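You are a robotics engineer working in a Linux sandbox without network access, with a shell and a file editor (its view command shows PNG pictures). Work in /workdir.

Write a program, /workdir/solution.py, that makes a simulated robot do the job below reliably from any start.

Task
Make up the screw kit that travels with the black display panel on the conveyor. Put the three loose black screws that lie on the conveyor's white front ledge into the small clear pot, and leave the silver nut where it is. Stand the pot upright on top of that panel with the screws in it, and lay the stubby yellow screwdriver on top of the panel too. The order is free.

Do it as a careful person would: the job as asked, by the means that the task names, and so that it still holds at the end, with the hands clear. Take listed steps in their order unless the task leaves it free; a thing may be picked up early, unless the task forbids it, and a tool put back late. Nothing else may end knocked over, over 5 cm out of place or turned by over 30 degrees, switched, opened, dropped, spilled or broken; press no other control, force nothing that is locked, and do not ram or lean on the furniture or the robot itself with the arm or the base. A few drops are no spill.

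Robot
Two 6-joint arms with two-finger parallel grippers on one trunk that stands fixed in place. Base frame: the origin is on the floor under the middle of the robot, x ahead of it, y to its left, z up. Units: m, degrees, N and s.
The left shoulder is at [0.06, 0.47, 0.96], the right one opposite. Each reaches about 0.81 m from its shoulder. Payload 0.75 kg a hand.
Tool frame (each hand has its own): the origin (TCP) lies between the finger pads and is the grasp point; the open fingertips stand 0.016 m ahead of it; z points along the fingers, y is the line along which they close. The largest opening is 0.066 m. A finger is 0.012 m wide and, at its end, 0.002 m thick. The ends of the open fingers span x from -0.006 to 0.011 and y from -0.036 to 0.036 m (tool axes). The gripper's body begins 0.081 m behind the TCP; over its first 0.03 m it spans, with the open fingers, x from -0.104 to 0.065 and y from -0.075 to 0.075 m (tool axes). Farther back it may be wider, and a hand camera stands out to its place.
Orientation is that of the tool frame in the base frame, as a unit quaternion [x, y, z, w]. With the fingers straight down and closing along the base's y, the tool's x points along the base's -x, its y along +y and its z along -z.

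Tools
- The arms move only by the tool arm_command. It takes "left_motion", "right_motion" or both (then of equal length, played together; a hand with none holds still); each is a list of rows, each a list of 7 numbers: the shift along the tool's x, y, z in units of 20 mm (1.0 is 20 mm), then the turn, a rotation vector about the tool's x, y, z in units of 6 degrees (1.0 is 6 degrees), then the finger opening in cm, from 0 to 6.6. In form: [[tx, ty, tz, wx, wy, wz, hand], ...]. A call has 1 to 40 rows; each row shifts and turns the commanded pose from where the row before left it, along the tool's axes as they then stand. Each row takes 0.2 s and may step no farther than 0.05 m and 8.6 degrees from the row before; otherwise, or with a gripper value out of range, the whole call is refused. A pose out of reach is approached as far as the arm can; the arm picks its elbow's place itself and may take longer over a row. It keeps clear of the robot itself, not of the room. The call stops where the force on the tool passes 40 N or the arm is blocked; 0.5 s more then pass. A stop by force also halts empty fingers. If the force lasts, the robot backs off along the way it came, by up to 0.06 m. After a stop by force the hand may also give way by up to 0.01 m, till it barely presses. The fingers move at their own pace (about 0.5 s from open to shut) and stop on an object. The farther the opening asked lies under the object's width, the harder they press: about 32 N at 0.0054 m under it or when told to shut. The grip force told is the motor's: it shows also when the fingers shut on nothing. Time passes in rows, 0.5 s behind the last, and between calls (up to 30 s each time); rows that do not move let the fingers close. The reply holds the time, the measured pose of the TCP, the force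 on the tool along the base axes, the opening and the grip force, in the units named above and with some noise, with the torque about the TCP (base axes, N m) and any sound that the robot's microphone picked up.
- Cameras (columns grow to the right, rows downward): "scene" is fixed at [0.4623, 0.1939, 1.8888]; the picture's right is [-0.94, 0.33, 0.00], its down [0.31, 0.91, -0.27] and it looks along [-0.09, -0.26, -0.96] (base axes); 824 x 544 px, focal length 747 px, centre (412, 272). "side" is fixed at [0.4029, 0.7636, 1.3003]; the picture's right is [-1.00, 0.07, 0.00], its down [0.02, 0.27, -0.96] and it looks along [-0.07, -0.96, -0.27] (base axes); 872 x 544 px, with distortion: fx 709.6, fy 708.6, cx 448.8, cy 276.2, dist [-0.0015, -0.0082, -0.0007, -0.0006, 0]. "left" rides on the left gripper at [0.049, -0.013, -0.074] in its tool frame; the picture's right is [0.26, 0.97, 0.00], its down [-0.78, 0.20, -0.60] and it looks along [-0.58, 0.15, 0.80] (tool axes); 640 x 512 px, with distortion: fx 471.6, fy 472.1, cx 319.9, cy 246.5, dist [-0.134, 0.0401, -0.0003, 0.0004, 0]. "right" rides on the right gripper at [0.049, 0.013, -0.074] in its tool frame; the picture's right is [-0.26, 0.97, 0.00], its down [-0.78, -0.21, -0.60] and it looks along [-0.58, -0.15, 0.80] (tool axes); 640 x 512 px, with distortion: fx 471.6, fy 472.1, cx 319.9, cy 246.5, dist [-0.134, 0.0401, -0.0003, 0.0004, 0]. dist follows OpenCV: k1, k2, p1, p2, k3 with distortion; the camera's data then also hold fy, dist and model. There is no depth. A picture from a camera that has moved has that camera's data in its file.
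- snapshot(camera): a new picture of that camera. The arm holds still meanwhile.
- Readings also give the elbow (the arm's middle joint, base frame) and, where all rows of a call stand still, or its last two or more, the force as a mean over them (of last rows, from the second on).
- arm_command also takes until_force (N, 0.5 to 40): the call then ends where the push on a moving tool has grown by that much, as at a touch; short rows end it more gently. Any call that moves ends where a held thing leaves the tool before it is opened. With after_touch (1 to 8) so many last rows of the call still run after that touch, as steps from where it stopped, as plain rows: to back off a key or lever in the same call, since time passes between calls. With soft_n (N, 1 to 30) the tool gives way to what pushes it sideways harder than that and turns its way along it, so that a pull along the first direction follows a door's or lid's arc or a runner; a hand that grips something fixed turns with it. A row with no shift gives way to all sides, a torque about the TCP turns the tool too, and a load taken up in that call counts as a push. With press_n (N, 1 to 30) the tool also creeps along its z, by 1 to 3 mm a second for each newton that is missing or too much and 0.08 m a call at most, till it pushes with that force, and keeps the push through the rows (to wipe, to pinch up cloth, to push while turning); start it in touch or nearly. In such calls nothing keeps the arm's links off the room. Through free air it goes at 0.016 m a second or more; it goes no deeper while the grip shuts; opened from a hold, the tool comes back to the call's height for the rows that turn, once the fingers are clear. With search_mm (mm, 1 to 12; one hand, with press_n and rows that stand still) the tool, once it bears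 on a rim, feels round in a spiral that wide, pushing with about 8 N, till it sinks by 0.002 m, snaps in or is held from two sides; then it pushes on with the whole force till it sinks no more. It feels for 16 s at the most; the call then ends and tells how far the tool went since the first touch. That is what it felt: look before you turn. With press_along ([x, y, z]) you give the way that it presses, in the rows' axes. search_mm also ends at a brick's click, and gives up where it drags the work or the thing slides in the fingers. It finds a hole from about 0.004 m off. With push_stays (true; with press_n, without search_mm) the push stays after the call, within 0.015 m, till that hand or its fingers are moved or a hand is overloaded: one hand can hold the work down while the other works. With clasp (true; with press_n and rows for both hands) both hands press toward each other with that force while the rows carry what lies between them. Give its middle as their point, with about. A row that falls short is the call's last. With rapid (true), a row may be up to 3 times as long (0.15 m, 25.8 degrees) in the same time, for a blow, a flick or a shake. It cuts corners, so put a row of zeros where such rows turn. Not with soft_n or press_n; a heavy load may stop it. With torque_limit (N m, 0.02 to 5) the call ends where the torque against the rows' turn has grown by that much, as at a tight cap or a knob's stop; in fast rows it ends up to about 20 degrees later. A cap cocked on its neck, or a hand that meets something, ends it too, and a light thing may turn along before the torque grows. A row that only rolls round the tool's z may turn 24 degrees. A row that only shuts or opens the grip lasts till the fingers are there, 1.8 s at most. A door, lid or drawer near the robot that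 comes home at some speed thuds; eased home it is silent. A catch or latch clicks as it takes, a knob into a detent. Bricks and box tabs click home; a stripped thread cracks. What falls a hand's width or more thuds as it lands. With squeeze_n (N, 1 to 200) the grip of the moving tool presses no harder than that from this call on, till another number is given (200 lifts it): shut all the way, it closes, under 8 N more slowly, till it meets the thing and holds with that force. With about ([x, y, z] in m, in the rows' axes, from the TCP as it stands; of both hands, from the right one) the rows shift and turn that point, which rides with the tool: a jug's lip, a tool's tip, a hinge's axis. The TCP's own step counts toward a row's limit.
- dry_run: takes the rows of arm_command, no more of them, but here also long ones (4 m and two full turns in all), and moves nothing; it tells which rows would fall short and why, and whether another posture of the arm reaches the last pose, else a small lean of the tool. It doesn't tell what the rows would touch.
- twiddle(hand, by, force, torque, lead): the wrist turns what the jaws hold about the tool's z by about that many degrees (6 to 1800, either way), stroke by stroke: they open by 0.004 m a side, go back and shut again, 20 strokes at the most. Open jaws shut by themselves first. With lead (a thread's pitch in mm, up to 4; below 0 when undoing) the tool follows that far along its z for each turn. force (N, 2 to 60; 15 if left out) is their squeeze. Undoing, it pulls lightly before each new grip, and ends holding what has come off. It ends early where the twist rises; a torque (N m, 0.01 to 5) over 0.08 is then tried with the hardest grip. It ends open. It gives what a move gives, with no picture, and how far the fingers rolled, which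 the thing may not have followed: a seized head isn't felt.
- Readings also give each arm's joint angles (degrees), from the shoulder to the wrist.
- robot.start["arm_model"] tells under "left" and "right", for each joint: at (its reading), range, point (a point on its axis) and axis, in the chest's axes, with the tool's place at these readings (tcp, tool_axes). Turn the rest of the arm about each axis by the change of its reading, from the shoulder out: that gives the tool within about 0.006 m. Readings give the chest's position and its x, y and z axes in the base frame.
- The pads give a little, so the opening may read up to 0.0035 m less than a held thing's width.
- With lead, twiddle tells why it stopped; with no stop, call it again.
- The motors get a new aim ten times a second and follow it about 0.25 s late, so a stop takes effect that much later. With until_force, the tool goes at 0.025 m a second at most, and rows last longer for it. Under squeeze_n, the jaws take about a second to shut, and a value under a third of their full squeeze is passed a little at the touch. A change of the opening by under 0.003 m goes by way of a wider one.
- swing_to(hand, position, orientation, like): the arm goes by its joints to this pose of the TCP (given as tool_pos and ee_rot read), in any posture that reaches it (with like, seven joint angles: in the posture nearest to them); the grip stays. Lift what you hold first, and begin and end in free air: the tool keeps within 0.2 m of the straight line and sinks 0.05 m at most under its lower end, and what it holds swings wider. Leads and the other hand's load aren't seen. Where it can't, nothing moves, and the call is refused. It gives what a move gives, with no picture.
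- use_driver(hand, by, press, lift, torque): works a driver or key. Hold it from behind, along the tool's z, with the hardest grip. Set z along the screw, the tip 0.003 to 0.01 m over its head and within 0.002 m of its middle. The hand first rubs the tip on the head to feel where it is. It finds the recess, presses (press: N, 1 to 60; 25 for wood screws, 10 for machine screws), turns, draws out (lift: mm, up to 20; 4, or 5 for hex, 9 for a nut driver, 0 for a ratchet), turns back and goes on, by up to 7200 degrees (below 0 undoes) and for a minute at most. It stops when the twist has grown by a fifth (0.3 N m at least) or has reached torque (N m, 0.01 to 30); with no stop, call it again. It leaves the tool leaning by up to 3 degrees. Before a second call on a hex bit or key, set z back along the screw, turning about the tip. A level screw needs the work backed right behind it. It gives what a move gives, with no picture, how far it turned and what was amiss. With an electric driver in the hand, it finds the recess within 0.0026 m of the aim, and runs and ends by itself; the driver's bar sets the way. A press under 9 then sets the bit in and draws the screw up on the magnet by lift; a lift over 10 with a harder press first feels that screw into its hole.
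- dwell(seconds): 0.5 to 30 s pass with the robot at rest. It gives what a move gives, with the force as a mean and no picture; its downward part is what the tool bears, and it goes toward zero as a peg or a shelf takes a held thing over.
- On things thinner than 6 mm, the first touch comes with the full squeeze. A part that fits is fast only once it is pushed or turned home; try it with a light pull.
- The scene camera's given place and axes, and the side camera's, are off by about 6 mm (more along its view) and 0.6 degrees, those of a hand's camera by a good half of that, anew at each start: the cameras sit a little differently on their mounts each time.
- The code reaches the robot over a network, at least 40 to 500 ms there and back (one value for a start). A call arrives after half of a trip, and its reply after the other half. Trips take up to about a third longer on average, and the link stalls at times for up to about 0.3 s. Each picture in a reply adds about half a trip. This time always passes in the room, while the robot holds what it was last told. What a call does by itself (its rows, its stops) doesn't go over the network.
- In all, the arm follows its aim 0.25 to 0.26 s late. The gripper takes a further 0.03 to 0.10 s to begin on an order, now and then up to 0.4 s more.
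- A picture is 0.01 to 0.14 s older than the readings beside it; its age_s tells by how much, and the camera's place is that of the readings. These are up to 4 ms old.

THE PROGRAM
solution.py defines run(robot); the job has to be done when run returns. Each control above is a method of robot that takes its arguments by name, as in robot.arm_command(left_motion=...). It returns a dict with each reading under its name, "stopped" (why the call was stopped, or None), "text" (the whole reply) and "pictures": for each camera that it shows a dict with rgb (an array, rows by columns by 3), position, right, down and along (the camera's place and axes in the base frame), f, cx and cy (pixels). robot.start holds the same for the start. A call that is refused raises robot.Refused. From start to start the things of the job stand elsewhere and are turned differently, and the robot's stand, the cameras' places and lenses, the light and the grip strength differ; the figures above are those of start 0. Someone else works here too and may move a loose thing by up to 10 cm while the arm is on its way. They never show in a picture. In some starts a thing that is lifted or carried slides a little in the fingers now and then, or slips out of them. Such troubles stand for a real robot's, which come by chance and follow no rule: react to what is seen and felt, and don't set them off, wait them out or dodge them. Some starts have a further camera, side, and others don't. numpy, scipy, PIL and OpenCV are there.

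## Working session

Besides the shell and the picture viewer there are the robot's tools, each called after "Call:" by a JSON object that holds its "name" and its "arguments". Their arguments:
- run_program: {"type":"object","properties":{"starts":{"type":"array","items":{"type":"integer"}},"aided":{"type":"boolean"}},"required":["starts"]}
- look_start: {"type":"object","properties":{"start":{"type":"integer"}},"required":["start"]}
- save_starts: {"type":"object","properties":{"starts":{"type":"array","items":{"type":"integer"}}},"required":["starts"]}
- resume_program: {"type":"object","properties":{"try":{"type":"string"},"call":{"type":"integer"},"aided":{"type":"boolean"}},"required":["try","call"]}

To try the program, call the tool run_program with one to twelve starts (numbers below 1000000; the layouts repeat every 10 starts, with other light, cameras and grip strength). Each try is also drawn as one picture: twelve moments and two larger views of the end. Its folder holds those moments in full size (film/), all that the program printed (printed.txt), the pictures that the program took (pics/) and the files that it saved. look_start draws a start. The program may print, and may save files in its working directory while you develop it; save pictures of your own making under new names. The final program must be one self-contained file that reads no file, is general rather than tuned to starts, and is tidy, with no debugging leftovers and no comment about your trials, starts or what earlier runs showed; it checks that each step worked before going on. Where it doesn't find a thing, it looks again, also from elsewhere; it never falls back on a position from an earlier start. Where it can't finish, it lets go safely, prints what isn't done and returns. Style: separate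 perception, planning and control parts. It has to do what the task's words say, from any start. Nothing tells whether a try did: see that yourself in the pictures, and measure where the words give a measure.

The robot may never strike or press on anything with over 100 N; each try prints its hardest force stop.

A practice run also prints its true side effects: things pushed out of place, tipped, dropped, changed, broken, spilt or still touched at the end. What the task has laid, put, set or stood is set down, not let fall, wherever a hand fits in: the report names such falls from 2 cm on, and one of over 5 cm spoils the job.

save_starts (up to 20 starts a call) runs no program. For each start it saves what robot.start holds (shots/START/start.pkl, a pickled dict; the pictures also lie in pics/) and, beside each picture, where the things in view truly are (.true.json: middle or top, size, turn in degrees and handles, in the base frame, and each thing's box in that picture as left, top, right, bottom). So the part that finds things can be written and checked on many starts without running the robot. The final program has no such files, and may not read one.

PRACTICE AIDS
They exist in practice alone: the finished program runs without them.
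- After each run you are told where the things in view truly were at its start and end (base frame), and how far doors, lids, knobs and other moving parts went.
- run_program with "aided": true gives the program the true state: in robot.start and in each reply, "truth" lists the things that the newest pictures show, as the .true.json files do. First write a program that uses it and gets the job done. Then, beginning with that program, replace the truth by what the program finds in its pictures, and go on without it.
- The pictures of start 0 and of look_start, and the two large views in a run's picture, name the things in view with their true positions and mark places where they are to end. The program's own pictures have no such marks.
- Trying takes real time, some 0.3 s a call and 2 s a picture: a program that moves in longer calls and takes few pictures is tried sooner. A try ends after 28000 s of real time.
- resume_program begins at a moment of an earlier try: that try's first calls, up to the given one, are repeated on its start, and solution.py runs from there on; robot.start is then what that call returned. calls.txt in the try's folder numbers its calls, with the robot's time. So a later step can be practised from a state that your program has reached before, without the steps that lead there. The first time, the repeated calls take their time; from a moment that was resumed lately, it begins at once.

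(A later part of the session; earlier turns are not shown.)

Call:
{"name": "run_program", "arguments": {"starts": [1,5], "aided": true}}

```text
start 1: the program crashed; ended at 69 s after 39 calls; force stops 0; side effects: stubby screwdriver is still touched; stubby screwdriver was dropped, not set down; stubby screwdriver was let fall 15 cm into its place; picture: runs/004_start1/film.png
truly, at the start (base frame, m): black screw middle [0.323, -0.128, 0.903], turned -90.0 degrees; small pot middle [0.321, -0.043, 0.915], turned -31.0 degrees; black screw middle [0.323, 0.008, 0.903], turned -90.0 degrees; black screw middle [0.303, 0.082, 0.903], turned -90.0 degrees; display panel middle [0.512, 0.019, 1.011], turned -90.0 degrees; stubby screwdriver middle [0.31, 0.206, 0.916], turned 14.0 degrees; front panel screw middle [0.442, -0.026, 1.022], turned to 1440.0 degrees (shut 0.0, open 1440.0); steel nut middle [0.313, 0.32, 0.903], turned -90.0 degrees; conveyor roller middle [0.391, 0.206, 0.881], turned to 0.0 degrees (shut 0.0, open 360.0); conveyor roller middle [0.391, 0.155, 0.881], turned to 0.0 degrees (shut 0.0, open 360.0); conveyor roller middle [0.391, 0.256, 0.881], turned to 0.0 degrees (shut 0.0, open 360.0); conveyor roller middle [0.391, 0.104, 0.881], turned to 0.0 degrees (shut 0.0, open 360.0); conveyor roller middle [0.391, -0.099, 0.881], turned to 0.0 degrees (shut 0.0, open 360.0); conveyor roller middle [0.391, -0.048, 0.881], turned to 0.0 degrees (shut 0.0, open 360.0); conveyor roller middle [0.391, -0.15, 0.881], turned to 0.0 degrees (shut 0.0, open 360.0); conveyor roller middle [0.391, 0.307, 0.881], turned to 0.0 degrees (shut 0.0, open 360.0)
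truly, at the end (base frame, m): black screw middle [0.323, -0.128, 0.903], turned -90.0 degrees; small pot middle [0.321, -0.043, 0.915], turned -31.0 degrees; black screw middle [0.323, 0.008, 0.903], turned -90.0 degrees; black screw middle [0.303, 0.082, 0.903], turned -90.0 degrees; display panel middle [0.512, 0.019, 1.011], turned -90.0 degrees; stubby screwdriver middle [0.145, 0.07, 0.849], turned -99.0 degrees; conveyor roller middle [0.391, -0.455, 0.881], turned to 0.0 degrees (shut 0.0, open 360.0); conveyor roller middle [0.391, -0.506, 0.881], turned to -0.0 degrees (shut 0.0, open 360.0); steel nut middle [0.313, 0.32, 0.903], turned -90.0 degrees; conveyor roller middle [0.391, -0.404, 0.881], turned to 0.0 degrees (shut 0.0, open 360.0); conveyor roller middle [0.391, -0.556, 0.881], turned to -0.0 degrees (shut 0.0, open 360.0); conveyor roller middle [0.391, 0.561, 0.881], turned to 0.0 degrees (shut 0.0, open 360.0); conveyor roller middle [0.391, -0.353, 0.881], turned to 0.0 degrees (shut 0.0, open 360.0); conveyor roller middle [0.391, -0.607, 0.881], turned to -0.0 degrees (shut 0.0, open 360.0); conveyor roller middle [0.391, 0.612, 0.881], turned to 0.0 degrees (shut 0.0, open 360.0); conveyor roller middle [0.391, -0.302, 0.881], turned to 0.0 degrees (shut 0.0, open 360.0)
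truly, parts that move: front panel screw turns from 0 (shut) to 1440 (open) degrees: 1440 at the start, 1440 to 1440 on the way, 1440 at the end; conveyor roller turns from 0 (shut) to 360 (open) degrees: 0 at the start, 0 to 0 on the way, 0 at the end; conveyor roller turns from 0 (shut) to 360 (open) degrees: 0 at the start, 0 to 0 on the way, 0 at the end; conveyor roller turns from 0 (shut) to 360 (open) degrees: 0 at the start, 0 to 0 on the way, 0 at the end; conveyor roller turns from 0 (shut) to 360 (open) degrees: 0 at the start, 0 to 0 on the way, 0 at the end; conveyor roller turns from 0 (shut) to 360 (open) degrees: 0 at the start, 0 to 0 on the way, 0 at the end; conveyor roller turns from 0 (shut) to 360 (open) degrees: 0 at the start, 0 to 0 on the way, 0 at the end; conveyor roller turns from 0 (shut) to 360 (open) degrees: 0 at the start, 0 to 0 on the way, 0 at the end
SETBACK the left arm was stopped in row 8 (left hand): the held thing left the tool; the commanded pose is now the measured one
Traceback (most recent call last):
  File "solution.py", line 1081, in run
    try: _run(_Spy(robot))
         ~~~~^^^^^^^^^^^^^
  File "solution.py", line 1039, in run
    Job(robot).run()
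    ~~~~~~~~~~~~~~^^
  File "solution.py", line 1025, in run
    self.move_to_panel(self.layout.driver)
    ~~~~~~~~~~~~~~~~~~^^^^^^^^^^^^^^^^^^^^
  File "solution.py", line 989, in move_to_panel
    plans = {arm: plan_transfer(arm.linkage.shoulder, layout, thing) for arm in self.arms}
                  ~~~~~~~~~~~~~^^^^^^^^^^^^^^^^^^^^^^^^^^^^^^^^^^^^^
  File "solution.py", line 613, in plan_transfer
    yaws = thing.angle / DEG + np.add.outer([0, 180], np.arange(-15, 16, 3)).ravel()
           ^^^^^^^^^^^
AttributeError: 'NoneType' object has no attribute 'angle'

start 5: the program ran to its end; ended at 131 s after 86 calls; force stops 0; side effects: none; picture: runs/004_start5/film.png
truly, at the start (base frame, m): black screw middle [0.373, -0.078, 0.903], turned -90.0 degrees; small pot middle [0.363, 0.006, 0.915], turned 40.0 degrees; black screw middle [0.373, 0.058, 0.903], turned -90.0 degrees; black screw middle [0.353, 0.132, 0.903], turned -90.0 degrees; display panel middle [0.562, 0.069, 1.011], turned -90.0 degrees; stubby screwdriver middle [0.339, 0.258, 0.916], turned -151.0 degrees; conveyor roller middle [0.441, -0.456, 0.881], turned to -0.0 degrees (shut 0.0, open 360.0); conveyor roller middle [0.441, -0.506, 0.881], turned to -0.0 degrees (shut 0.0, open 360.0); conveyor roller middle [0.441, -0.405, 0.881], turned to 0.0 degrees (shut 0.0, open 360.0); conveyor roller middle [0.441, -0.557, 0.881], turned to -0.0 degrees (shut 0.0, open 360.0); steel nut middle [0.363, 0.37, 0.903], turned -90.0 degrees; conveyor roller middle [0.441, -0.354, 0.881], turned to 0.0 degrees (shut 0.0, open 360.0); conveyor roller middle [0.441, 0.205, 0.881], turned to 0.0 degrees (shut 0.0, open 360.0); conveyor roller middle [0.441, 0.256, 0.881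], turned to 0.0 degrees (shut 0.0, open 360.0); conveyor roller middle [0.441, 0.154, 0.881], turned to 0.0 degrees (shut 0.0, open 360.0); conveyor roller middle [0.441, -0.608, 0.881], turned to -0.0 degrees (shut 0.0, open 360.0)
truly, at the end (base frame, m): black screw middle [0.373, -0.078, 0.903], turned -90.0 degrees; small pot middle [0.363, 0.006, 0.915], turned 40.0 degrees; black screw middle [0.373, 0.058, 0.903], turned -90.0 degrees; black screw middle [0.353, 0.132, 0.903], turned -90.0 degrees; display panel middle [0.562, 0.069, 1.011], turned -90.0 degrees; stubby screwdriver middle [0.501, 0.228, 1.036], turned -176.0 degrees; steel nut middle [0.363, 0.37, 0.903], turned -90.0 degrees; conveyor roller middle [0.441, -0.456, 0.881], turned to -0.0 degrees (shut 0.0, open 360.0); conveyor roller middle [0.441, -0.506, 0.881], turned to -0.0 degrees (shut 0.0, open 360.0); conveyor roller middle [0.441, -0.405, 0.881], turned to 0.0 degrees (shut 0.0, open 360.0); conveyor roller middle [0.441, 0.459, 0.881], turned to 0.0 degrees (shut 0.0, open 360.0); conveyor roller middle [0.441, 0.51, 0.881], turned to 0.0 degrees (shut 0.0, open 360.0); conveyor roller middle [0.441, 0.408, 0.881], turned to 0.0 degrees (shut 0.0, open 360.0); conveyor roller middle [0.441, -0.557, 0.881], turned to -0.0 degrees (shut 0.0, open 360.0); conveyor roller middle [0.441, 0.56, 0.881], turned to 0.0 degrees (shut 0.0, open 360.0); conveyor roller middle [0.441, -0.354, 0.881], turned to 0.0 degrees (shut 0.0, open 360.0)
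truly, parts that move: conveyor roller turns from 0 (shut) to 360 (open) degrees: -0 at the start, -0 to -0 on the way, -0 at the end; conveyor roller turns from 0 (shut) to 360 (open) degrees: -0 at the start, -0 to -0 on the way, -0 at the end; conveyor roller turns from 0 (shut) to 360 (open) degrees: 0 at the start, 0 to 0 on the way, 0 at the end; conveyor roller turns from 0 (shut) to 360 (open) degrees: -0 at the start, -0 to -0 on the way, -0 at the end; conveyor roller turns from 0 (shut) to 360 (open) degrees: 0 at the start, 0 to 0 on the way, 0 at the end; conveyor roller turns from 0 (shut) to 360 (open) degrees: 0 at the start, 0 to 0 on the way, 0 at the end; conveyor roller turns from 0 (shut) to 360 (open) degrees: 0 at the start, 0 to 0 on the way, 0 at the end; conveyor roller turns from 0 (shut) to 360 (open) degrees: 0 at the start, 0 to 0 on the way, 0 at the end
SETBACK the screw is not where it was
SETBACK the screw is not where it was
SETBACK the screw is not where it was
```

```bash
cd /workdir/dev; wc -l src/*.py; cat build.sh; cat src/00_head.py src/10_perception.py
```

```text
   70 src/00_head.py
  292 src/10_perception.py
  270 src/20_planning.py
  202 src/30_control.py
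  205 src/40_job.py
 1039 total
cd /workdir/dev; cat src/*.py > sol.py; if [ "$1" = final ]; then cp sol.py ../solution.py; else cat sol.py devtail.py > ../solution.py; fi
"""Make up the screw kit: three screws into the pot, pot and screwdriver onto the panel.

The fixed camera maps the conveyor. Every grasp and every release is then steered by the
hand's own camera, which is calibrated on the fingertips, because the motors' readings
are too coarse for a screw. Lengths are in metres and angles in radians.
"""
from dataclasses import dataclass, field, replace

import cv2
import numpy as np
from scipy import ndimage
from scipy.optimize import least_squares
from scipy.spatial.transform import Rotation

DEG = np.pi / 180
UP = np.array([0.0, 0.0, 1.0])

# Nominal sizes of the furniture and of the things; heights are confirmed by touch.
LEDGE_Z, LEDGE_WIDTH = 0.900, 0.130
PANEL_Z, PANEL_HUMP_Z, PANEL_LENGTH, PANEL_WIDTH = 1.023, 1.050, 0.452, 0.206
SCREEN_LENGTH, SCREEN_WIDTH, FRAME_WIDTH = 0.232, 0.182, 0.012
POT_HEIGHT, POT_RIM_RADIUS, POT_FOOT_RADIUS = 0.030, 0.0189, 0.0161
SCREW_COUNT, SCREW_LENGTH, SCREW_AXIS_HEIGHT = 3, 0.020, 0.0035
HANDLE_RADIUS, HANDLE_SETBACK, DRIVER_TIP_REACH = 0.0165, 0.005, 0.070

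# The gripper in its tool frame. A finger section is (z, least x, greatest x, thickness).
FULL_GAP = 0.066
FINGERTIP = np.array([0.0025, 0.0, 0.016])
FINGER_SECTIONS = np.array([[0.016, -0.0025, 0.0075, 0.002], [-0.004, -0.010, 0.015, 0.008],
                            [-0.024, -0.0175, 0.0225, 0.017], [-0.045, -0.026, 0.031, 0.021],
                            [-0.060, -0.026, 0.031, 0.022]])


def turn(vector):
    """The rotation matrix of a rotation vector (or of many)."""
    return Rotation.from_rotvec(vector).as_matrix()


def rotation_vector(matrix):
    return Rotation.from_matrix(matrix).as_rotvec()


def heading(angle):
    """The level unit vector at that angle from the base's x."""
    return np.stack([np.cos(angle), np.sin(angle), np.zeros_like(angle)], axis=-1)


def bearing(vector):
    return np.arctan2(vector[..., 1], vector[..., 0])


def wrapped(angle, period=2 * np.pi):
    return (angle + period / 2) % period - period / 2


def apart(a, b):
    """The distance of two points as seen from above."""
    return np.linalg.norm((a - b)[..., :2], axis=-1)


def at_height(point, z):
    return np.array([point[0], point[1], z])


def finger_corners(gap, side):
    """Corner points of one finger (side is 1 or -1) in the tool frame."""
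    return np.array([[x, side * (gap / 2 + y), z] for z, x0, x1, thickness in FINGER_SECTIONS
                     for x in (x0, x1) for y in (0.0, thickness)])


# ======================================================================== perception

@dataclass
class Thing:
    """A loose thing: a point on it, and the way its tip points."""
    point: np.ndarray
    angle: float = 0.0
    score: float = 1.0


class View:
    """A picture together with its camera; `blind` marks pixels that the fingers cover."""

    def __init__(self, picture, origin=None, axes=None):
        self.rgb = np.asarray(picture["rgb"], np.float32)
        self.origin = np.asarray(picture["position"], float) if origin is None else origin
        self.axes = camera_axes(picture) if axes is None else axes
        self.focal = np.array([picture["f"], picture.get("fy", picture["f"])])
        self.centre = np.array([picture["cx"], picture["cy"]])
        self.distortion = np.asarray(picture.get("dist", np.zeros(5)), float)
        self.blind = np.zeros(self.rgb.shape[:2], np.uint8)

    def project(self, points):
        local = (points - self.origin) @ self.axes
        depth = np.maximum(local[..., 2], 1e-3)
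        x, y = local[..., 0] / depth, local[..., 1] / depth
        k1, k2, p1, p2, k3 = self.distortion
        r2 = np.minimum(x * x + y * y, 1.5)
        radial = 1 + r2 * (k1 + r2 * (k2 + r2 * k3))
        bent = np.stack([x * radial + 2 * p1 * x * y + p2 * (r2 + 2 * x * x),
                         y * radial + 2 * p2 * x * y + p1 * (r2 + 2 * y * y)], axis=-1)
        return np.clip(bent * self.focal + self.centre, -3000, 3000).astype(np.float32)

    def hide(self, corners):
        """Mark the dark body that lies within these corners as blocking the sight."""
        body = np.zeros_like(self.blind)
        cv2.fillConvexPoly(body, cv2.convexHull(self.project(corners).astype(np.int32)), 1)
        grey = self.rgb.mean(2)
        body &= grey < 0.55 * np.percentile(grey, 90)
        self.blind |= cv2.dilate(body, np.ones((5, 5), np.uint8))

    def sample(self, points, image=None):
        """The picture's values at a 2-d array of points, and which of them are in sight."""
        pixels = self.project(points)
        values = cv2.remap(self.rgb if image is None else image, pixels, None, cv2.INTER_LINEAR,
                           borderMode=cv2.BORDER_REPLICATE)
        hidden = cv2.remap(self.blind, pixels, None, cv2.INTER_NEAREST, borderValue=1)
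        return values, hidden == 0

    def pixel_size(self, point):
        return np.linalg.norm(point - self.origin) / self.focal[0]


def camera_axes(picture):
    axes = np.column_stack([picture["right"], picture["down"], picture["along"]])
    return Rotation.from_matrix(axes).as_matrix()


def level_grid(centre, half_x, half_y, step, angle=0.0):
    """Points of a level plane; rows run along the heading `angle`, columns across it."""
    a = np.arange(-round(half_x / step), round(half_x / step) + 1) * step
    b = np.arange(-round(half_y / step), round(half_y / step) + 1) * step
    return (centre + a[:, None, None] * heading(angle)
            + b[None, :, None] * heading(angle + np.pi / 2))


def blobs(mask, least_pixels):
    """The connected parts of a mask, each as (window, mask within the window)."""
    labels, _ = ndimage.label(mask, np.ones((3, 3)))
    for number, box in enumerate(ndimage.find_objects(labels), 1):
        if np.count_nonzero(labels[box] == number) >= least_pixels:
            pad = max(part.stop - part.start for part in box) // 2 + 3
            window = tuple(slice(max(part.start - pad, 0), part.stop + pad) for part in box)
            yield window, labels[window] == number


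def long_axis(points):
    return np.linalg.svd(points - points.mean(0), full_matrices=False)[2][0]


def find_fingertips(view, gap):
    """The inner front corners of both fingertips, in a view given in the tool frame."""
    corners = []
    for side in (1, -1):
        expected = np.array([FINGER_SECTIONS[0, 2], side * gap / 2, FINGERTIP[2]])
        grid = level_grid(expected, 0.014, 0.014, 0.0001)
        grey = view.sample(grid)[0].mean(2)
        black, white = np.percentile(grey, [2, 85])
        parts = [grid[window][part] for window, part in blobs(grey < (black + white) / 2, 1000)]
        if not parts or black > 0.5 * white:
            return None
        outward = np.array([-1.0, side, 0.0])
        finger = max(parts, key=lambda points: (points @ outward).max())
        corners.append(finger[np.argmin(finger @ outward)])
    span = corners[0] - corners[1]
    if abs(span[1] / gap - 1) > 0.13 or abs(span[0] / gap) > 0.035:
        return None
    return np.array(corners)


def find_screws(view, around, half_x, half_y):
    """Black screws on a bright ground; the point is the middle of the screw's length."""
    step = np.clip(view.pixel_size(around) / 2, 0.00025, 0.0006)
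    grid = level_grid(around, half_x, half_y, step)
    colour, in_sight = view.sample(grid)
    grey = colour.mean(2)
    span = np.ones((int(0.022 / step),) * 2, np.uint8)
    ground = cv2.morphologyEx(cv2.blur(grey, (7, 7)), cv2.MORPH_CLOSE, span)
    shade = grey / np.maximum(ground, 1)
    bright = 0.55 * np.percentile(ground, 90)
    screws = []
    for window, part in blobs((shade < 0.5) & in_sight, 45e-6 / step ** 2):
        distance = ndimage.distance_transform_edt(~part) * step
        ring = (distance > 0.002) & (distance < 0.004) & in_sight[window]
        if not in_sight[window][distance < 1.5 * step].all() or not ring.any():
            continue
        points = grid[window][part]
        axis = long_axis(points)
        along, across = (points - points.mean(0)) @ axis, points @ np.cross(UP, axis)
        length, area = np.ptp(along), len(points) * step ** 2
        blackness = 1 - np.percentile(shade[window][part], 40)
        if (0.012 < length < 0.028 and 0.005 < np.ptp(across) < 0.014 and area < 220e-6
                and blackness > 0.62 and np.percentile(grey[window][ring], 25) > bright):
            middle = (along.max() + along.min()) / 2
            head_first = across[along < middle].std() > across[along > middle].std()
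            screws.append(Thing(points.mean(0) + middle * axis,
                                bearing(axis if head_first else -axis), length))
    return screws


def pot_outline(view, rims, normals):
    """Where the outline of a pot with each rim centre lies, along each outward normal."""
    drop = view.origin[2] - rims[:, 2:]
    shrink = drop / (drop + POT_HEIGHT)
    feet = rims + (1 - shrink) * (view.origin - rims) * [1, 1, 0]
    rim = rims[:, None] + POT_RIM_RADIUS * normals
    foot = feet[:, None] + POT_FOOT_RADIUS * shrink[:, None] * normals
    return np.where(((rim - foot) * normals).sum(2, keepdims=True) > 0, rim, foot)


def find_pot(view, around, half_x, half_y, on_white=True):
    """The upright pot, by the faint step in brightness round its outline.

    The point is the centre of its rim, and `around` lies at the rim's height.
    """
    grey = cv2.GaussianBlur(view.rgb.mean(2), (0, 0), 0.8)
    normals = heading(np.linspace(0, 2 * np.pi, 48, endpoint=False))
    values, in_sight = view.sample(level_grid(around, half_x + 0.03, half_y + 0.03, 0.003), grey)
    if not in_sight.any():
        return None
    dark = 0.4 * np.percentile(values[in_sight], 90) if on_white else 0

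    def scores(rims, reach):
        outline = pot_outline(view, rims, normals)
        (inner, inner_seen), (outer, outer_seen), (beyond, _) = (
            view.sample(outline + offset * reach * normals, grey) for offset in (-1, 1, 3))
        step, slope = np.log((outer + 5) / (inner + 5)), np.log((beyond + 5) / (outer + 5))
        step = step - np.maximum(slope, 0) if on_white else np.abs(step) - np.abs(slope)
        step = np.clip(step / 0.06, -0.3, 1)
        seen = outer_seen & inner_seen
        return (step * seen * (inner > dark)).sum(1) / np.maximum(seen.sum(1), 0.45 * len(normals))

    reach = max(0.002, 1.5 * view.pixel_size(around))
    rims = level_grid(around, half_x, half_y, 0.002).reshape(-1, 3)
    coarse = np.concatenate([scores(part, reach) for part in np.array_split(rims, 8)])
    seeds = rims[coarse > coarse.max() - 0.1]
    seed = seeds[apart(seeds, rims[np.argmax(coarse)]) < 0.005].mean(0)
    sight = (seed - view.origin) / (seed - view.origin)[2]
    near = np.vstack([level_grid(seed + rise * sight, 0.0036, 0.0036, 0.0003).reshape(-1, 3)
                      for rise in np.linspace(-0.008, 0.008, 9)])
    fine = scores(near, max(0.0005, 1.5 * view.pixel_size(seed)))
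    if fine.max() < 0.68:
        return None
    return Thing(near[fine > fine.max() - 0.03].mean(0), score=fine.max())


def yellowness(colour):
    red, green, blue = np.moveaxis(colour, -1, 0)
    return (blue < 0.62 * green) & (green > 0.68 * red) & (green < 1.1 * red) & (red > 70)


def find_driver(view, around, half_x, half_y):
    """The screwdriver, by the two yellow ends of its handle and the dark grip between them.

    The point lies in the thickest part of the handle; `around` lies at the height of its axis.
    """
    step = 0.0006
    grid = level_grid(around, half_x, half_y, step)
    colour, in_sight = view.sample(grid)
    yellow = yellowness(cv2.blur(colour, (3, 3))) & in_sight
    patches = [grid[window][part] for window, part in blobs(yellow, 12e-6 / step ** 2)]
    patches = sorted(patches, key=len, reverse=True)[:8]
    best = None
    for index, first in enumerate(patches):
        for second in patches[index + 1:]:
            if not 0.028 < apart(first.mean(0), second.mean(0)) < 0.056:
                continue
            found = handle_between(view, first, second)
            if found and (best is None or found.score > best.score):
                best = found
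    return best


def handle_between(view, first, second):
    """The handle whose ends are these two yellow patches, if a dark grip joins them."""
    axis = heading(bearing(second.mean(0) - first.mean(0)))
    side = np.cross(UP, axis)
    widths = [np.ptp(patch @ side) for patch in (first, second)]
    if widths[0] < widths[1]:
        axis = -axis
    middle = (first.mean(0) + second.mean(0)) / 2
    grip, in_sight = view.sample(level_grid(middle, 0.005, 0.008, 0.001, bearing(axis)))
    ends = view.sample(np.vstack([first, second])[None, ::5])[0]
    if (not in_sight.all() or np.median(grip.max(2)) > 0.6 * np.median(ends.max(2))
            or min(widths) < 0.012 or not 0.022 < max(widths) < 0.044):
        return None
    return Thing(middle - HANDLE_SETBACK * axis, bearing(axis), len(first) + len(second))


@dataclass
class Conveyor:
    """Where the ledge and the panel are. `angle` is the heading from the one to the other."""
    angle: float
    ledge: np.ndarray
    panel: np.ndarray
    screen: np.ndarray

    @property
    def inward(self):
        return heading(self.angle)

    @property
    def lengthwise(self):
        return heading(self.angle + np.pi / 2)

    def ledge_at(self, y):
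        return self.ledge + self.lengthwise * (y - self.ledge[1]) / self.lengthwise[1]

    def on_ledge(self, point):
        return abs((point - self.ledge) @ self.inward) < LEDGE_WIDTH / 2 + 0.005


def find_ledge(view):
    """The middle and the heading of the first white band ahead of the robot."""
    step, best = 0.002, None
    width = round(LEDGE_WIDTH / step)
    for angle in np.arange(-15, 15.1, 0.5) * DEG:
        grid = level_grid(np.array([0.38, 0.0, LEDGE_Z]), 0.24, 0.4, step, angle)[:, ::4]
        colour, in_sight = view.sample(grid)
        profile = (colour.min(2) * in_sight).sum(1) / np.maximum(in_sight.sum(1), 10)
        strips = np.lib.stride_tricks.sliding_window_view(profile, width + 7)
        band, gap_behind = strips[:, 3:width - 4].min(1), strips[:, width - 2:].min(1)
        rise = band - (strips[:, 0] + gap_behind) / 2
        front = np.argmax(rise)
        if best is None or rise[front] > best[0]:
            middle = grid[front].mean(0) + (1.5 * step + LEDGE_WIDTH / 2) * heading(angle)
            best = rise[front], middle, angle
    return best[1:] if best[0] > 30 else None


def find_conveyor(view):
    """The ledge, and behind it the black panel with the lighter screen in its frame."""
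    ledge = find_ledge(view)
    if ledge is None:
        return None
    middle, angle = ledge
    step = 0.002
    grid = level_grid(at_height(middle + 0.2 * heading(angle), PANEL_Z), 0.17, 0.6, step, angle)
    colour, in_sight = view.sample(grid)
    light = colour.max(2)
    dark = light < 0.36 * np.percentile(light[in_sight], 90)
    darkness = (np.where(dark, 1, -1) * in_sight).astype(np.float32)
    x, y, _ = np.moveaxis(level_grid(np.zeros(3), PANEL_WIDTH / 2 + 0.01,
                                     PANEL_LENGTH / 2 + 0.01, step), -1, 0)
    body = (abs(x) < PANEL_WIDTH / 2) & (abs(y) < PANEL_LENGTH / 2)
    best = None
    for side in (1, -1):
        offset = side * ((PANEL_LENGTH - SCREEN_LENGTH) / 2 - FRAME_WIDTH)
        screen = (abs(x) < SCREEN_WIDTH / 2) & (abs(y - offset) < SCREEN_LENGTH / 2)
        frame = body & ~screen & (side * (y - offset) > -SCREEN_LENGTH / 2)
        pattern = np.select([frame, body & ~screen], [4, 1], -1).astype(np.float32)
        weight = cv2.matchTemplate(abs(darkness), abs(pattern), cv2.TM_CCORR)
        match = (cv2.matchTemplate(darkness, pattern, cv2.TM_CCORR)
                 / np.maximum(weight, 0.6 * abs(pattern).sum()))
        row, column = np.unravel_index(np.argmax(match), match.shape)
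        score = match[row, column]
        if best is None or score > best[0]:
            panel = grid[row + pattern.shape[0] // 2, column + pattern.shape[1] // 2]
            best = score, panel, panel + offset * heading(angle + np.pi / 2)
    return Conveyor(angle, middle, *best[1:]) if best[0] > 0.5 else None
```

```bash
cd /workdir/dev; cat src/20_planning.py
```

```text
# ========================================================================== planning

WRIST_BEHIND_TCP, ARM_LENGTH = 0.200, 0.606
EASY_REACH, FULL_REACH = 0.560, 0.590
LEAST_TWIST = 15 * DEG
SCREW_GAP, WIDE_GAP = 0.018, 0.054
SHANK_SHIFT = 0.0035
DROP_DEPTH = 0.0135
CARRY_RISE = PANEL_Z - LEDGE_Z + 0.030


@dataclass(frozen=True)
class Attitude:
    """How a hand is turned. Each angle may also be an array, for many candidates at once.

    With all three at zero the fingers point down and the hand's camera is on the side away
    from the robot. Pitch tips the fingers toward the camera's side, roll along their line
    of closing, and yaw turns the whole about the vertical, which keeps a load level.
    """
    yaw: float
    pitch: float = 0.0
    roll: float = 0.0

    @property
    def angles(self):
        return np.stack([self.yaw, self.pitch, self.roll], axis=-1)

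    @property
    def axes(self):
        return Rotation.from_euler("ZYX", self.angles * [1, -1, 1] + [0, 0, np.pi]).as_matrix()

    @staticmethod
    def of(axes):
        yaw, pitch, roll = Rotation.from_matrix(axes).as_euler("ZYX")
        return Attitude(yaw, -pitch, wrapped(roll - np.pi))

    @staticmethod
    def grid(yaws, pitches, rolls):
        """All combinations of these angles, given in degrees."""
        return Attitude(*(part.ravel() * DEG for part in np.meshgrid(yaws, pitches, rolls)))


@dataclass
class Choice:
    """The best attitude for a place, and what it costs; an infinite cost means none will do."""
    cost: float
    attitude: Attitude = None
    point: np.ndarray = None


def box_distance(centre, half_sizes, angle):
    axes = turn(angle * UP)

    def distance(points):
        excess = abs((points - centre) @ axes) - half_sizes
        return np.linalg.norm(np.maximum(excess, 0), axis=-1) + np.minimum(excess.max(-1), 0)
    return distance


def rod_distance(start, end, radius):
    line = end - start

    def distance(points):
        share = np.clip((points - start) @ line / (line @ line), 0, 1)
        return np.linalg.norm(points - start - share[..., None] * line, axis=-1) - radius
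    return distance


def pot_distance(rim):
    def distance(points):
        side, above = apart(points, rim) - POT_RIM_RADIUS, points[..., 2] - rim[2]
        return np.where((side > 0) & (above > 0), np.hypot(side, above), np.maximum(side, above))
    return distance


def driver_shapes(driver):
    axis = heading(driver.angle)
    return [rod_distance(driver.point - 0.008 * axis, driver.point + 0.018 * axis, 0.018),
            rod_distance(driver.point, driver.point + DRIVER_TIP_REACH * axis, 0.004)]


@dataclass
class Layout:
    """What is known to be where."""
    conveyor: Conveyor
    screws: list = field(default_factory=list)
    pot: Thing = None
    driver: Thing = None

    def obstacles(self, besides=None):
        """Distance functions of all that a hand must keep off, the furniture with a margin."""
        conveyor = self.conveyor
        pallet = conveyor.ledge + (LEDGE_WIDTH / 2 + 0.15) * conveyor.inward
        hump = conveyor.panel - 1.45 * (conveyor.screen - conveyor.panel)
        shapes = [
            box_distance(pallet, [0.15, 2.0, 0.025], conveyor.angle),
            box_distance(conveyor.panel - 0.1 * UP,
                         [PANEL_WIDTH / 2 + 0.012, PANEL_LENGTH / 2 + 0.03, 0.1], conveyor.angle),
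            box_distance(at_height(hump, PANEL_HUMP_Z - 0.1), [PANEL_WIDTH / 2, 0.09, 0.1],
                         conveyor.angle)]
        if self.pot is not None and self.pot is not besides:
            shapes.append(pot_distance(self.pot.point))
        if self.driver is not None and self.driver is not besides:
            shapes += driver_shapes(self.driver)
        return shapes


def on_panel(thing):
    return thing is not None and thing.point[2] > PANEL_Z


def hand_points(gap):
    """Points on the fingers, their rail, the camera and its bracket, in the tool frame."""
    def block(xs, ys, zs):
        return np.stack(np.meshgrid(xs, ys, zs), axis=-1).reshape(-1, 3)
    fingers = [finger_corners(gap, side) for side in (1, -1)]
    between = [(corners[4:] + corners[:-4]) / 2 for corners in fingers]
    return np.vstack(fingers + between + [
        block([-0.028, 0.022], np.linspace(-0.075, 0.075, 5), [-0.075, -0.105]),
        block([0.040, 0.068], [-0.028, 0.028], [-0.070, -0.100]),
        block([-0.070, -0.108], [-0.024, 0.024], [-0.100, -0.145])])


def wrist_posture(shoulder, tcp, axes):
    """The line from the shoulder to the wrist, and the last joint's turn from its dead spot."""
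    arm = tcp - WRIST_BEHIND_TCP * axes[..., 2] - shoulder
    reach = np.linalg.norm(arm, axis=-1, keepdims=True)
    slope = np.arcsin(arm[..., 2:] / reach) - np.arccos(np.minimum(reach / ARM_LENGTH, 1))
    forearm = np.cos(slope) * heading(bearing(arm)) + np.sin(slope) * UP
    return arm, bearing(np.einsum("...i,...ij->...j", forearm, axes)) % (2 * np.pi)


def attitude_costs(shoulder, attitudes, tcp, gap, obstacles, headroom):
    """How awkward each attitude is for reach, for the wrist's range, for room and for sight.

    `headroom` is the height by which the hand must be able to rise from there.
    """
    axes = attitudes.axes
    tcp = np.broadcast_to(tcp, (len(axes), 3))
    arm, twist = wrist_posture(shoulder, tcp, axes)
    reach, twist = np.linalg.norm(arm + headroom * UP, axis=1), abs(wrapped(twist))
    local = hand_points(gap)
    points = tcp[:, None] + local @ axes.transpose(0, 2, 1)
    lever = np.linalg.norm(local - FINGERTIP, axis=1)
    above_ledge = np.where(local[:, 2] < -0.02, points[..., 2] - LEDGE_Z, 1.0)
    room = np.min([distance(points) for distance in obstacles] + [above_ledge], axis=0)
    room = (room - 0.07 * lever).min(1)
    sight = axes @ np.array([-0.46, 0.0, 0.89])
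    slant = np.arccos(np.clip(-sight[:, 2], -1, 1))
    cost = (40 * np.maximum(reach - EASY_REACH, 0) + 300 * np.maximum(0.005 - room, 0)
            + 3 * np.maximum(slant - 25 * DEG, 0) + 2 * np.maximum(2 * LEAST_TWIST - twist, 0))
    possible = (reach < FULL_REACH) & (twist > LEAST_TWIST) & (room > -0.003) & (slant < 55 * DEG)
    return np.where(possible, cost, np.inf)


def cheapest(costs, attitudes, point):
    index = np.argmin(costs)
    return Choice(costs[index], Attitude(*attitudes.angles[index]), point)


def tip_to_tcp(tip, attitude):
    return tip - attitude.axes @ FINGERTIP


def grip_to_tcp(point, attitude, depth):
    """The TCP that has the fingers' middle line through a point and their tips `depth` under it."""
    along = attitude.axes[..., 2]
    return tip_to_tcp(point - depth * along / along[..., 2:], attitude)


def screw_grip(screw, attitude):
    """The TCP for fingertips that stand on the ledge on either side of the shank."""
    shank = at_height(screw.point + SHANK_SHIFT * heading(screw.angle), LEDGE_Z + SCREW_AXIS_HEIGHT)
    corner = 0.005 * abs(np.sin(attitude.pitch)) + SCREW_GAP / 2 * abs(np.sin(attitude.roll))
    return grip_to_tcp(shank, attitude, (SCREW_AXIS_HEIGHT - corner)[..., None])


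def pot_grip(pot, attitude):
    floor = PANEL_Z if on_panel(pot) else LEDGE_Z
    return grip_to_tcp(at_height(pot.point, floor + 0.022), attitude, 0.012)


def driver_grip(driver, attitude):
    return grip_to_tcp(driver.point, attitude, 0.008)


def plan_screw_grip(shoulder, layout, screw):
    attitudes = Attitude.grid(screw.angle / DEG + np.array([0, 180]), np.arange(-28, 29, 2),
                              np.arange(-12, 13, 2))
    costs = attitude_costs(shoulder, attitudes, screw_grip(screw, attitudes), SCREW_GAP,
                           layout.obstacles(), 0.06)
    lean = (attitudes.pitch / (20 * DEG)) ** 2 + (attitudes.roll / (8 * DEG)) ** 2
    return cheapest(costs + lean, attitudes, screw.point)


def plan_screw_drop(shoulder, layout):
    attitudes = Attitude.grid(np.arange(0, 360, 15), np.arange(-12, 41, 4), np.arange(-20, 21, 4))
    tcp = grip_to_tcp(layout.pot.point, attitudes, DROP_DEPTH)
    costs = attitude_costs(shoulder, attitudes, tcp, 0.01, layout.obstacles(layout.pot), 0.05)
    lean = (attitudes.pitch / (20 * DEG)) ** 2 + (attitudes.roll / (14 * DEG)) ** 2
    return cheapest(costs + lean, attitudes, layout.pot.point)


def drop_offset(attitude, gap, screw_middle):
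    """Where the fingertips go, from the rim's centre, so that fingers and screw clear the wall.

    `screw_middle` is how far the screw's middle lies from the fingertips along the tool's x.
    """
    axes = attitude.axes
    outline = [axes @ [screw_middle + end * SCREW_LENGTH / 2, side * 0.004, -SCREW_AXIS_HEIGHT]
               for end in (1, -1) for side in (1, -1)]
    for side in (1, -1):
        corners = (finger_corners(gap, side) - FINGERTIP) @ axes.T
        for low, high in zip(corners[:4], corners[4:8]):
            outline.append(low + (high - low) * (DROP_DEPTH - low[2]) / (high[2] - low[2]))
    shifts = level_grid(-DROP_DEPTH * UP, 0.012, 0.012, 0.0005).reshape(-1, 3)
    widest = apart(shifts[:, None], -np.array(outline)).max(1)
    return shifts[np.argmin(widest)]


def plan_setting_down(shoulder, layout, thing, grip, grip_tcp):
    """The best spot and yaw on the screen for a thing that is held in that attitude."""
    conveyor = layout.conveyor
    attitudes = Attitude.grid(np.arange(0, 360, 15), [grip.pitch / DEG], [grip.roll / DEG])
    other = layout.driver if thing is layout.pot else layout.pot
    shapes = layout.obstacles(thing)
    neighbours = shapes[3:] if on_panel(other) else []
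    swivel = wrapped(attitudes.yaw - grip.yaw)
    length = DRIVER_TIP_REACH - 0.02 if thing is layout.driver else 0.0
    screen = box_distance(conveyor.screen, [SCREEN_WIDTH / 2, SCREEN_LENGTH / 2, 1.0],
                          conveyor.angle)
    centre = conveyor.screen + (thing.point[2] - LEDGE_Z) * UP
    best = Choice(np.inf)
    for spot in level_grid(centre, 0.06, 0.08, 0.02, conveyor.angle).reshape(-1, 3):
        extent = spot + np.linspace(0, length, 3)[:, None, None] * heading(thing.angle + swivel)
        inside = -screen(extent).max(0)
        free = np.min([distance(extent).min(0) for distance in neighbours] + [inside + 1], axis=0)
        tcp = grip_tcp(replace(thing, point=spot), attitudes)
        costs = (attitude_costs(shoulder, attitudes, tcp, FULL_GAP, shapes, 0.04)
                 + 40 * np.maximum(0.07 - inside, 0) + 40 * np.maximum(0.07 - free, 0)
                 + 0.3 * abs(swivel) + np.where((inside < 0.03) | (free < 0.035), np.inf, 0))
        best = min(best, cheapest(costs, attitudes, spot), key=lambda choice: choice.cost)
    return best


def plan_transfer(shoulder, layout, thing):
    """A grip on the pot or the screwdriver, and the setting down that goes with it."""
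    if thing is layout.pot:
        attitudes, grip_tcp = Attitude.grid(np.arange(0, 360, 10), np.arange(0, 46, 5), [0]), pot_grip
    else:
        yaws = thing.angle / DEG + np.add.outer([0, 180], np.arange(-15, 16, 3)).ravel()
        attitudes, grip_tcp = Attitude.grid(yaws, np.arange(-24, 37, 6), np.arange(-15, 16, 5)), driver_grip
    costs = attitude_costs(shoulder, attitudes, grip_tcp(thing, attitudes), WIDE_GAP,
                           layout.obstacles(thing), 0.07)
    costs += (attitudes.pitch / (35 * DEG)) ** 2 + (attitudes.roll / (10 * DEG)) ** 2
    if thing is layout.driver:
        costs += (wrapped(attitudes.yaw - thing.angle, np.pi) / (8 * DEG)) ** 2
    best = Choice(np.inf), Choice(np.inf)
    for pitch in np.unique(attitudes.pitch)[::-1]:
        grip = cheapest(np.where(attitudes.pitch == pitch, costs, np.inf), attitudes, thing.point)
        if grip.cost < total_cost(best):
            plan = grip, plan_setting_down(shoulder, layout, thing, grip.attitude, grip_tcp)
            best = min(best, plan, key=total_cost)
    return best


def total_cost(choices):
    return sum(choice.cost for choice in choices)
```

```bash
cd /workdir/dev; cat src/30_control.py
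```

```text
# =========================================================================== control

class Setback(Exception):
    """A step did not work; the job looks anew and goes on from what it sees."""


class Linkage:
    """The kinematics of one arm, from the model that the robot gives."""
    MOVING = [0, 1, 3, 4, 5, 6]

    def __init__(self, start, side):
        model = start["arm_model"][side]
        chest, chest_axes = np.array(start["chest position"]), np.array(start["chest axes"])
        self.points = chest + np.array(model["point"])[self.MOVING] @ chest_axes
        axes = np.array(model["axis"])[self.MOVING] @ chest_axes
        self.axes = axes / np.linalg.norm(axes, axis=1, keepdims=True)
        self.home = np.array(model["at"])[self.MOVING] * DEG
        self.limits = np.array(model["range"])[self.MOVING].T * DEG
        self.tcp = chest + np.array(model["tcp"]) @ chest_axes
        self.tool = Rotation.from_matrix((np.array(model["tool_axes"]) @ chest_axes).T).as_matrix()
        self.shoulder = self.points[1]

    def forward(self, joints):
        """The TCP, the tool's axes and the Jacobian at these joint angles."""
        rotation, shift, axes, points = np.eye(3), np.zeros(3), [], []
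        for axis, point, step in zip(self.axes, self.points,
                                     turn(self.axes * (joints - self.home)[:, None])):
            axes.append(rotation @ axis)
            points.append(rotation @ point + shift)
            rotation = rotation @ step
            shift = points[-1] - rotation @ point
        tcp = rotation @ self.tcp + shift
        return tcp, rotation @ self.tool, np.hstack([np.cross(axes, tcp - points), axes]).T

    def inverse(self, tcp, axes, joints):
        """The joint angles for a pose, near the given ones."""
        for _ in range(25):
            now, now_axes, jacobian = self.forward(joints)
            error = np.concatenate([tcp - now, rotation_vector(axes @ now_axes.T)])
            if abs(error).max() < 1e-5:
                return joints
            step = np.linalg.solve(jacobian.T @ jacobian + 1e-6 * np.eye(6), jacobian.T @ error)
            joints = joints + step * min(1, 0.3 / abs(step).max())
        raise Setback("a pose is out of reach")


class Arm:
    """One arm, with its gripper and its camera.

    A joint only starts to move once its command leads it by some slack. The slack of each
    joint in each direction is learnt from the readings and added to every command.
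    """

    def __init__(self, robot, side):
        self.robot, self.side = robot, side
        self.linkage = Linkage(robot.start, side)
        self.slack = np.array([[-0.2, -1.2, -0.8, -0.1, -0.45, -0.25],
                               [0.2, 0.5, 0.45, 0.1, 0.35, 0.25]]) * DEG
        self.opening = FULL_GAP
        self.read(robot.start)
        self.command = self.joints
        self.told_mount = self.mount = self.mount_in(robot.start["pictures"][side])
        self.height_error = 0.0

    def read(self, reply):
        def value(name):
            return np.array(reply[f"{self.side}_{name}"], float)
        self.tcp = value("tool_pos")
        self.axes = Rotation.from_quat(value("ee_rot")).as_matrix()
        self.gap, self.force = float(value("finger_gap")), value("wrist_force")
        self.joints = self.linkage.inverse(self.tcp, self.axes,
                                           value("joint angles")[Linkage.MOVING] * DEG)

    @property
    def tip(self):
        return self.tcp + self.axes @ FINGERTIP

    # ---- the camera

    def picture(self):
        return self.robot.snapshot(camera=self.side)["pictures"][self.side]

    def mount_in(self, picture):
        """The camera's place and axes in the tool frame, as the robot tells them."""
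        return (picture["position"] - self.tcp) @ self.axes, self.axes.T @ camera_axes(picture)

    def measure_mount(self):
        """Where the camera truly sits, from the open fingertips against a white ground."""
        picture = self.picture()
        self.read(self.robot.dwell(seconds=0.5))
        origin, axes = self.told_mount = self.mount_in(picture)
        corners = find_fingertips(View(picture, origin, axes), self.gap)
        if corners is None:
            return None
        span = corners[0] - corners[1]
        twist = turn((np.pi / 2 - bearing(span)) * UP)
        middle = np.array([FINGER_SECTIONS[0, 2], 0.0, FINGERTIP[2]])
        scale = self.gap / np.linalg.norm(span)
        return middle + scale * twist @ (origin - corners.mean(0)), twist @ axes

    def look(self):
        """A view from the hand; its told place also brings the tool's pose up to date."""
        picture = self.picture()
        self.axes = camera_axes(picture) @ self.told_mount[1].T
        self.tcp = picture["position"] - self.axes @ self.told_mount[0]
        self.joints = self.linkage.inverse(self.tcp, self.axes, self.joints)
        view = View(picture, self.tcp + self.axes @ self.mount[0], self.axes @ self.mount[1])
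        for side in (1, -1):
            view.hide(self.tcp + finger_corners(self.gap, side) @ self.axes.T)
        return view

    # ---- moving

    def rows_to(self, command):
        """Rows that take the commanded pose to that of these joint angles."""
        (tcp, axes, _), (end, end_axes, _) = map(self.linkage.forward, (self.command, command))
        rotation = rotation_vector(axes.T @ end_axes)
        count = 1 + int(max(np.linalg.norm(end - tcp) / 0.048, np.linalg.norm(rotation) / (8 * DEG)))
        self.command = command
        return [np.concatenate([(end - tcp) @ axes @ turn(rotation * k / count) / count / 0.02,
                                rotation / count / (6 * DEG), [round(self.opening * 100, 3)]]).tolist()
                for k in range(count)]

    def send(self, rows, **options):
        for first in range(0, len(rows), 40):
            reply = self.robot.arm_command(**{f"{self.side}_motion": rows[first:first + 40]},
                                           **options)
            self.read(reply)
            if reply["stopped"]:
                self.command = self.joints
                raise Setback(f"the {self.side} arm was {reply['stopped']}")

    def unwound(self, tcp, attitude):
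        """An attitude's angles, with the yaw counted within the wrist's range."""
        arm, twist = wrist_posture(self.linkage.shoulder, tcp, attitude.axes)
        about = bearing(arm) + twist
        return replace(attitude, yaw=about + wrapped(attitude.yaw - about)).angles

    def move(self, tcp, attitude=None, speed=0.15, rest=1):
        """Go along a straight line, and learn the slack from where the joints come to rest."""
        first = self.unwound(self.tcp, Attitude.of(self.axes))
        last = first if attitude is None else self.unwound(tcp, attitude)
        count = 1 + int(max(np.linalg.norm(tcp - self.tcp) / (0.2 * speed),
                            np.linalg.norm(last - first) / (7 * DEG)))
        path = [self.joints]
        for share in np.arange(1, count + 1) / count:
            path.append(self.linkage.inverse(self.tcp + share * (tcp - self.tcp),
                                             Attitude(*(first + share * (last - first))).axes,
                                             path[-1]))
        low, high = self.linkage.limits
        if ((path[-1] < low + DEG) | (path[-1] > high - DEG)).any():
            raise Setback("a pose is beyond a joint's range")
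        lead, ways, rows = self.command - self.joints, np.zeros(6), []
        for before, after in zip(path, path[1:]):
            ways = np.where(abs(after - before) * count > 0.04 * DEG, np.sign(after - before), ways)
            lead = np.select([ways < 0, ways > 0], self.slack, lead)
            if not rows:
                rows += self.rows_to(before + lead)
            rows += self.rows_to(after + lead)
        self.send(rows + self.rows_to(self.command) * rest)
        lead = self.command - self.joints
        self.slack = np.where([ways < 0, ways > 0], lead, self.slack)

    def settle(self, tcp, attitude, tolerance=0.0012, speed=0.08):
        """Go to a pose, and correct until the readings agree with it."""
        for attempt in range(4):
            askew = np.linalg.norm(rotation_vector(self.axes.T @ attitude.axes)) > 1.5 * DEG
            off = apart(self.tcp, tcp) > tolerance or abs(self.tcp[2] - tcp[2]) > 2 * tolerance
            if not (askew or off):
                return
            self.move(tcp, attitude if askew else None, speed)
        if np.linalg.norm(self.tcp - tcp) > 0.012:
            raise Setback(f"the {self.side} hand does not get to where it is sent")

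    def touch_down(self, tcp, beyond=0.012):
        """Sink in small steps toward a pose and past it, until the hand stops following."""
        slack, stalled = self.slack, 0
        self.move(tcp + 0.004 * UP, speed=0.03)
        self.slack = slack
        while stalled < 2:
            if self.tcp[2] < tcp[2] - beyond:
                raise Setback("no surface is felt where one should be")
            height = self.tcp[2]
            jacobian = self.linkage.forward(self.joints)[2]
            step = np.linalg.solve(jacobian, [0, 0, -0.002, 0, 0, 0])
            self.send(self.rows_to(self.command + step))
            stalled = stalled + 1 if height - self.tcp[2] < 0.0007 else 0

    def set_fingers(self, opening, squeeze=200):
        self.opening = float(np.clip(opening, 0, FULL_GAP))
        self.send(self.rows_to(self.command) * 2, squeeze_n=squeeze)

    def anchor(self):
        """In free air, tie the commanded pose to a known one again."""
        joints = self.joints
        self.read(self.robot.swing_to(
            hand=self.side, position=self.tcp.tolist(),
            orientation=Rotation.from_matrix(self.axes).as_quat().tolist(),
            like=(np.insert(joints, 2, 0) / DEG).tolist()))
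        self.command = joints
```

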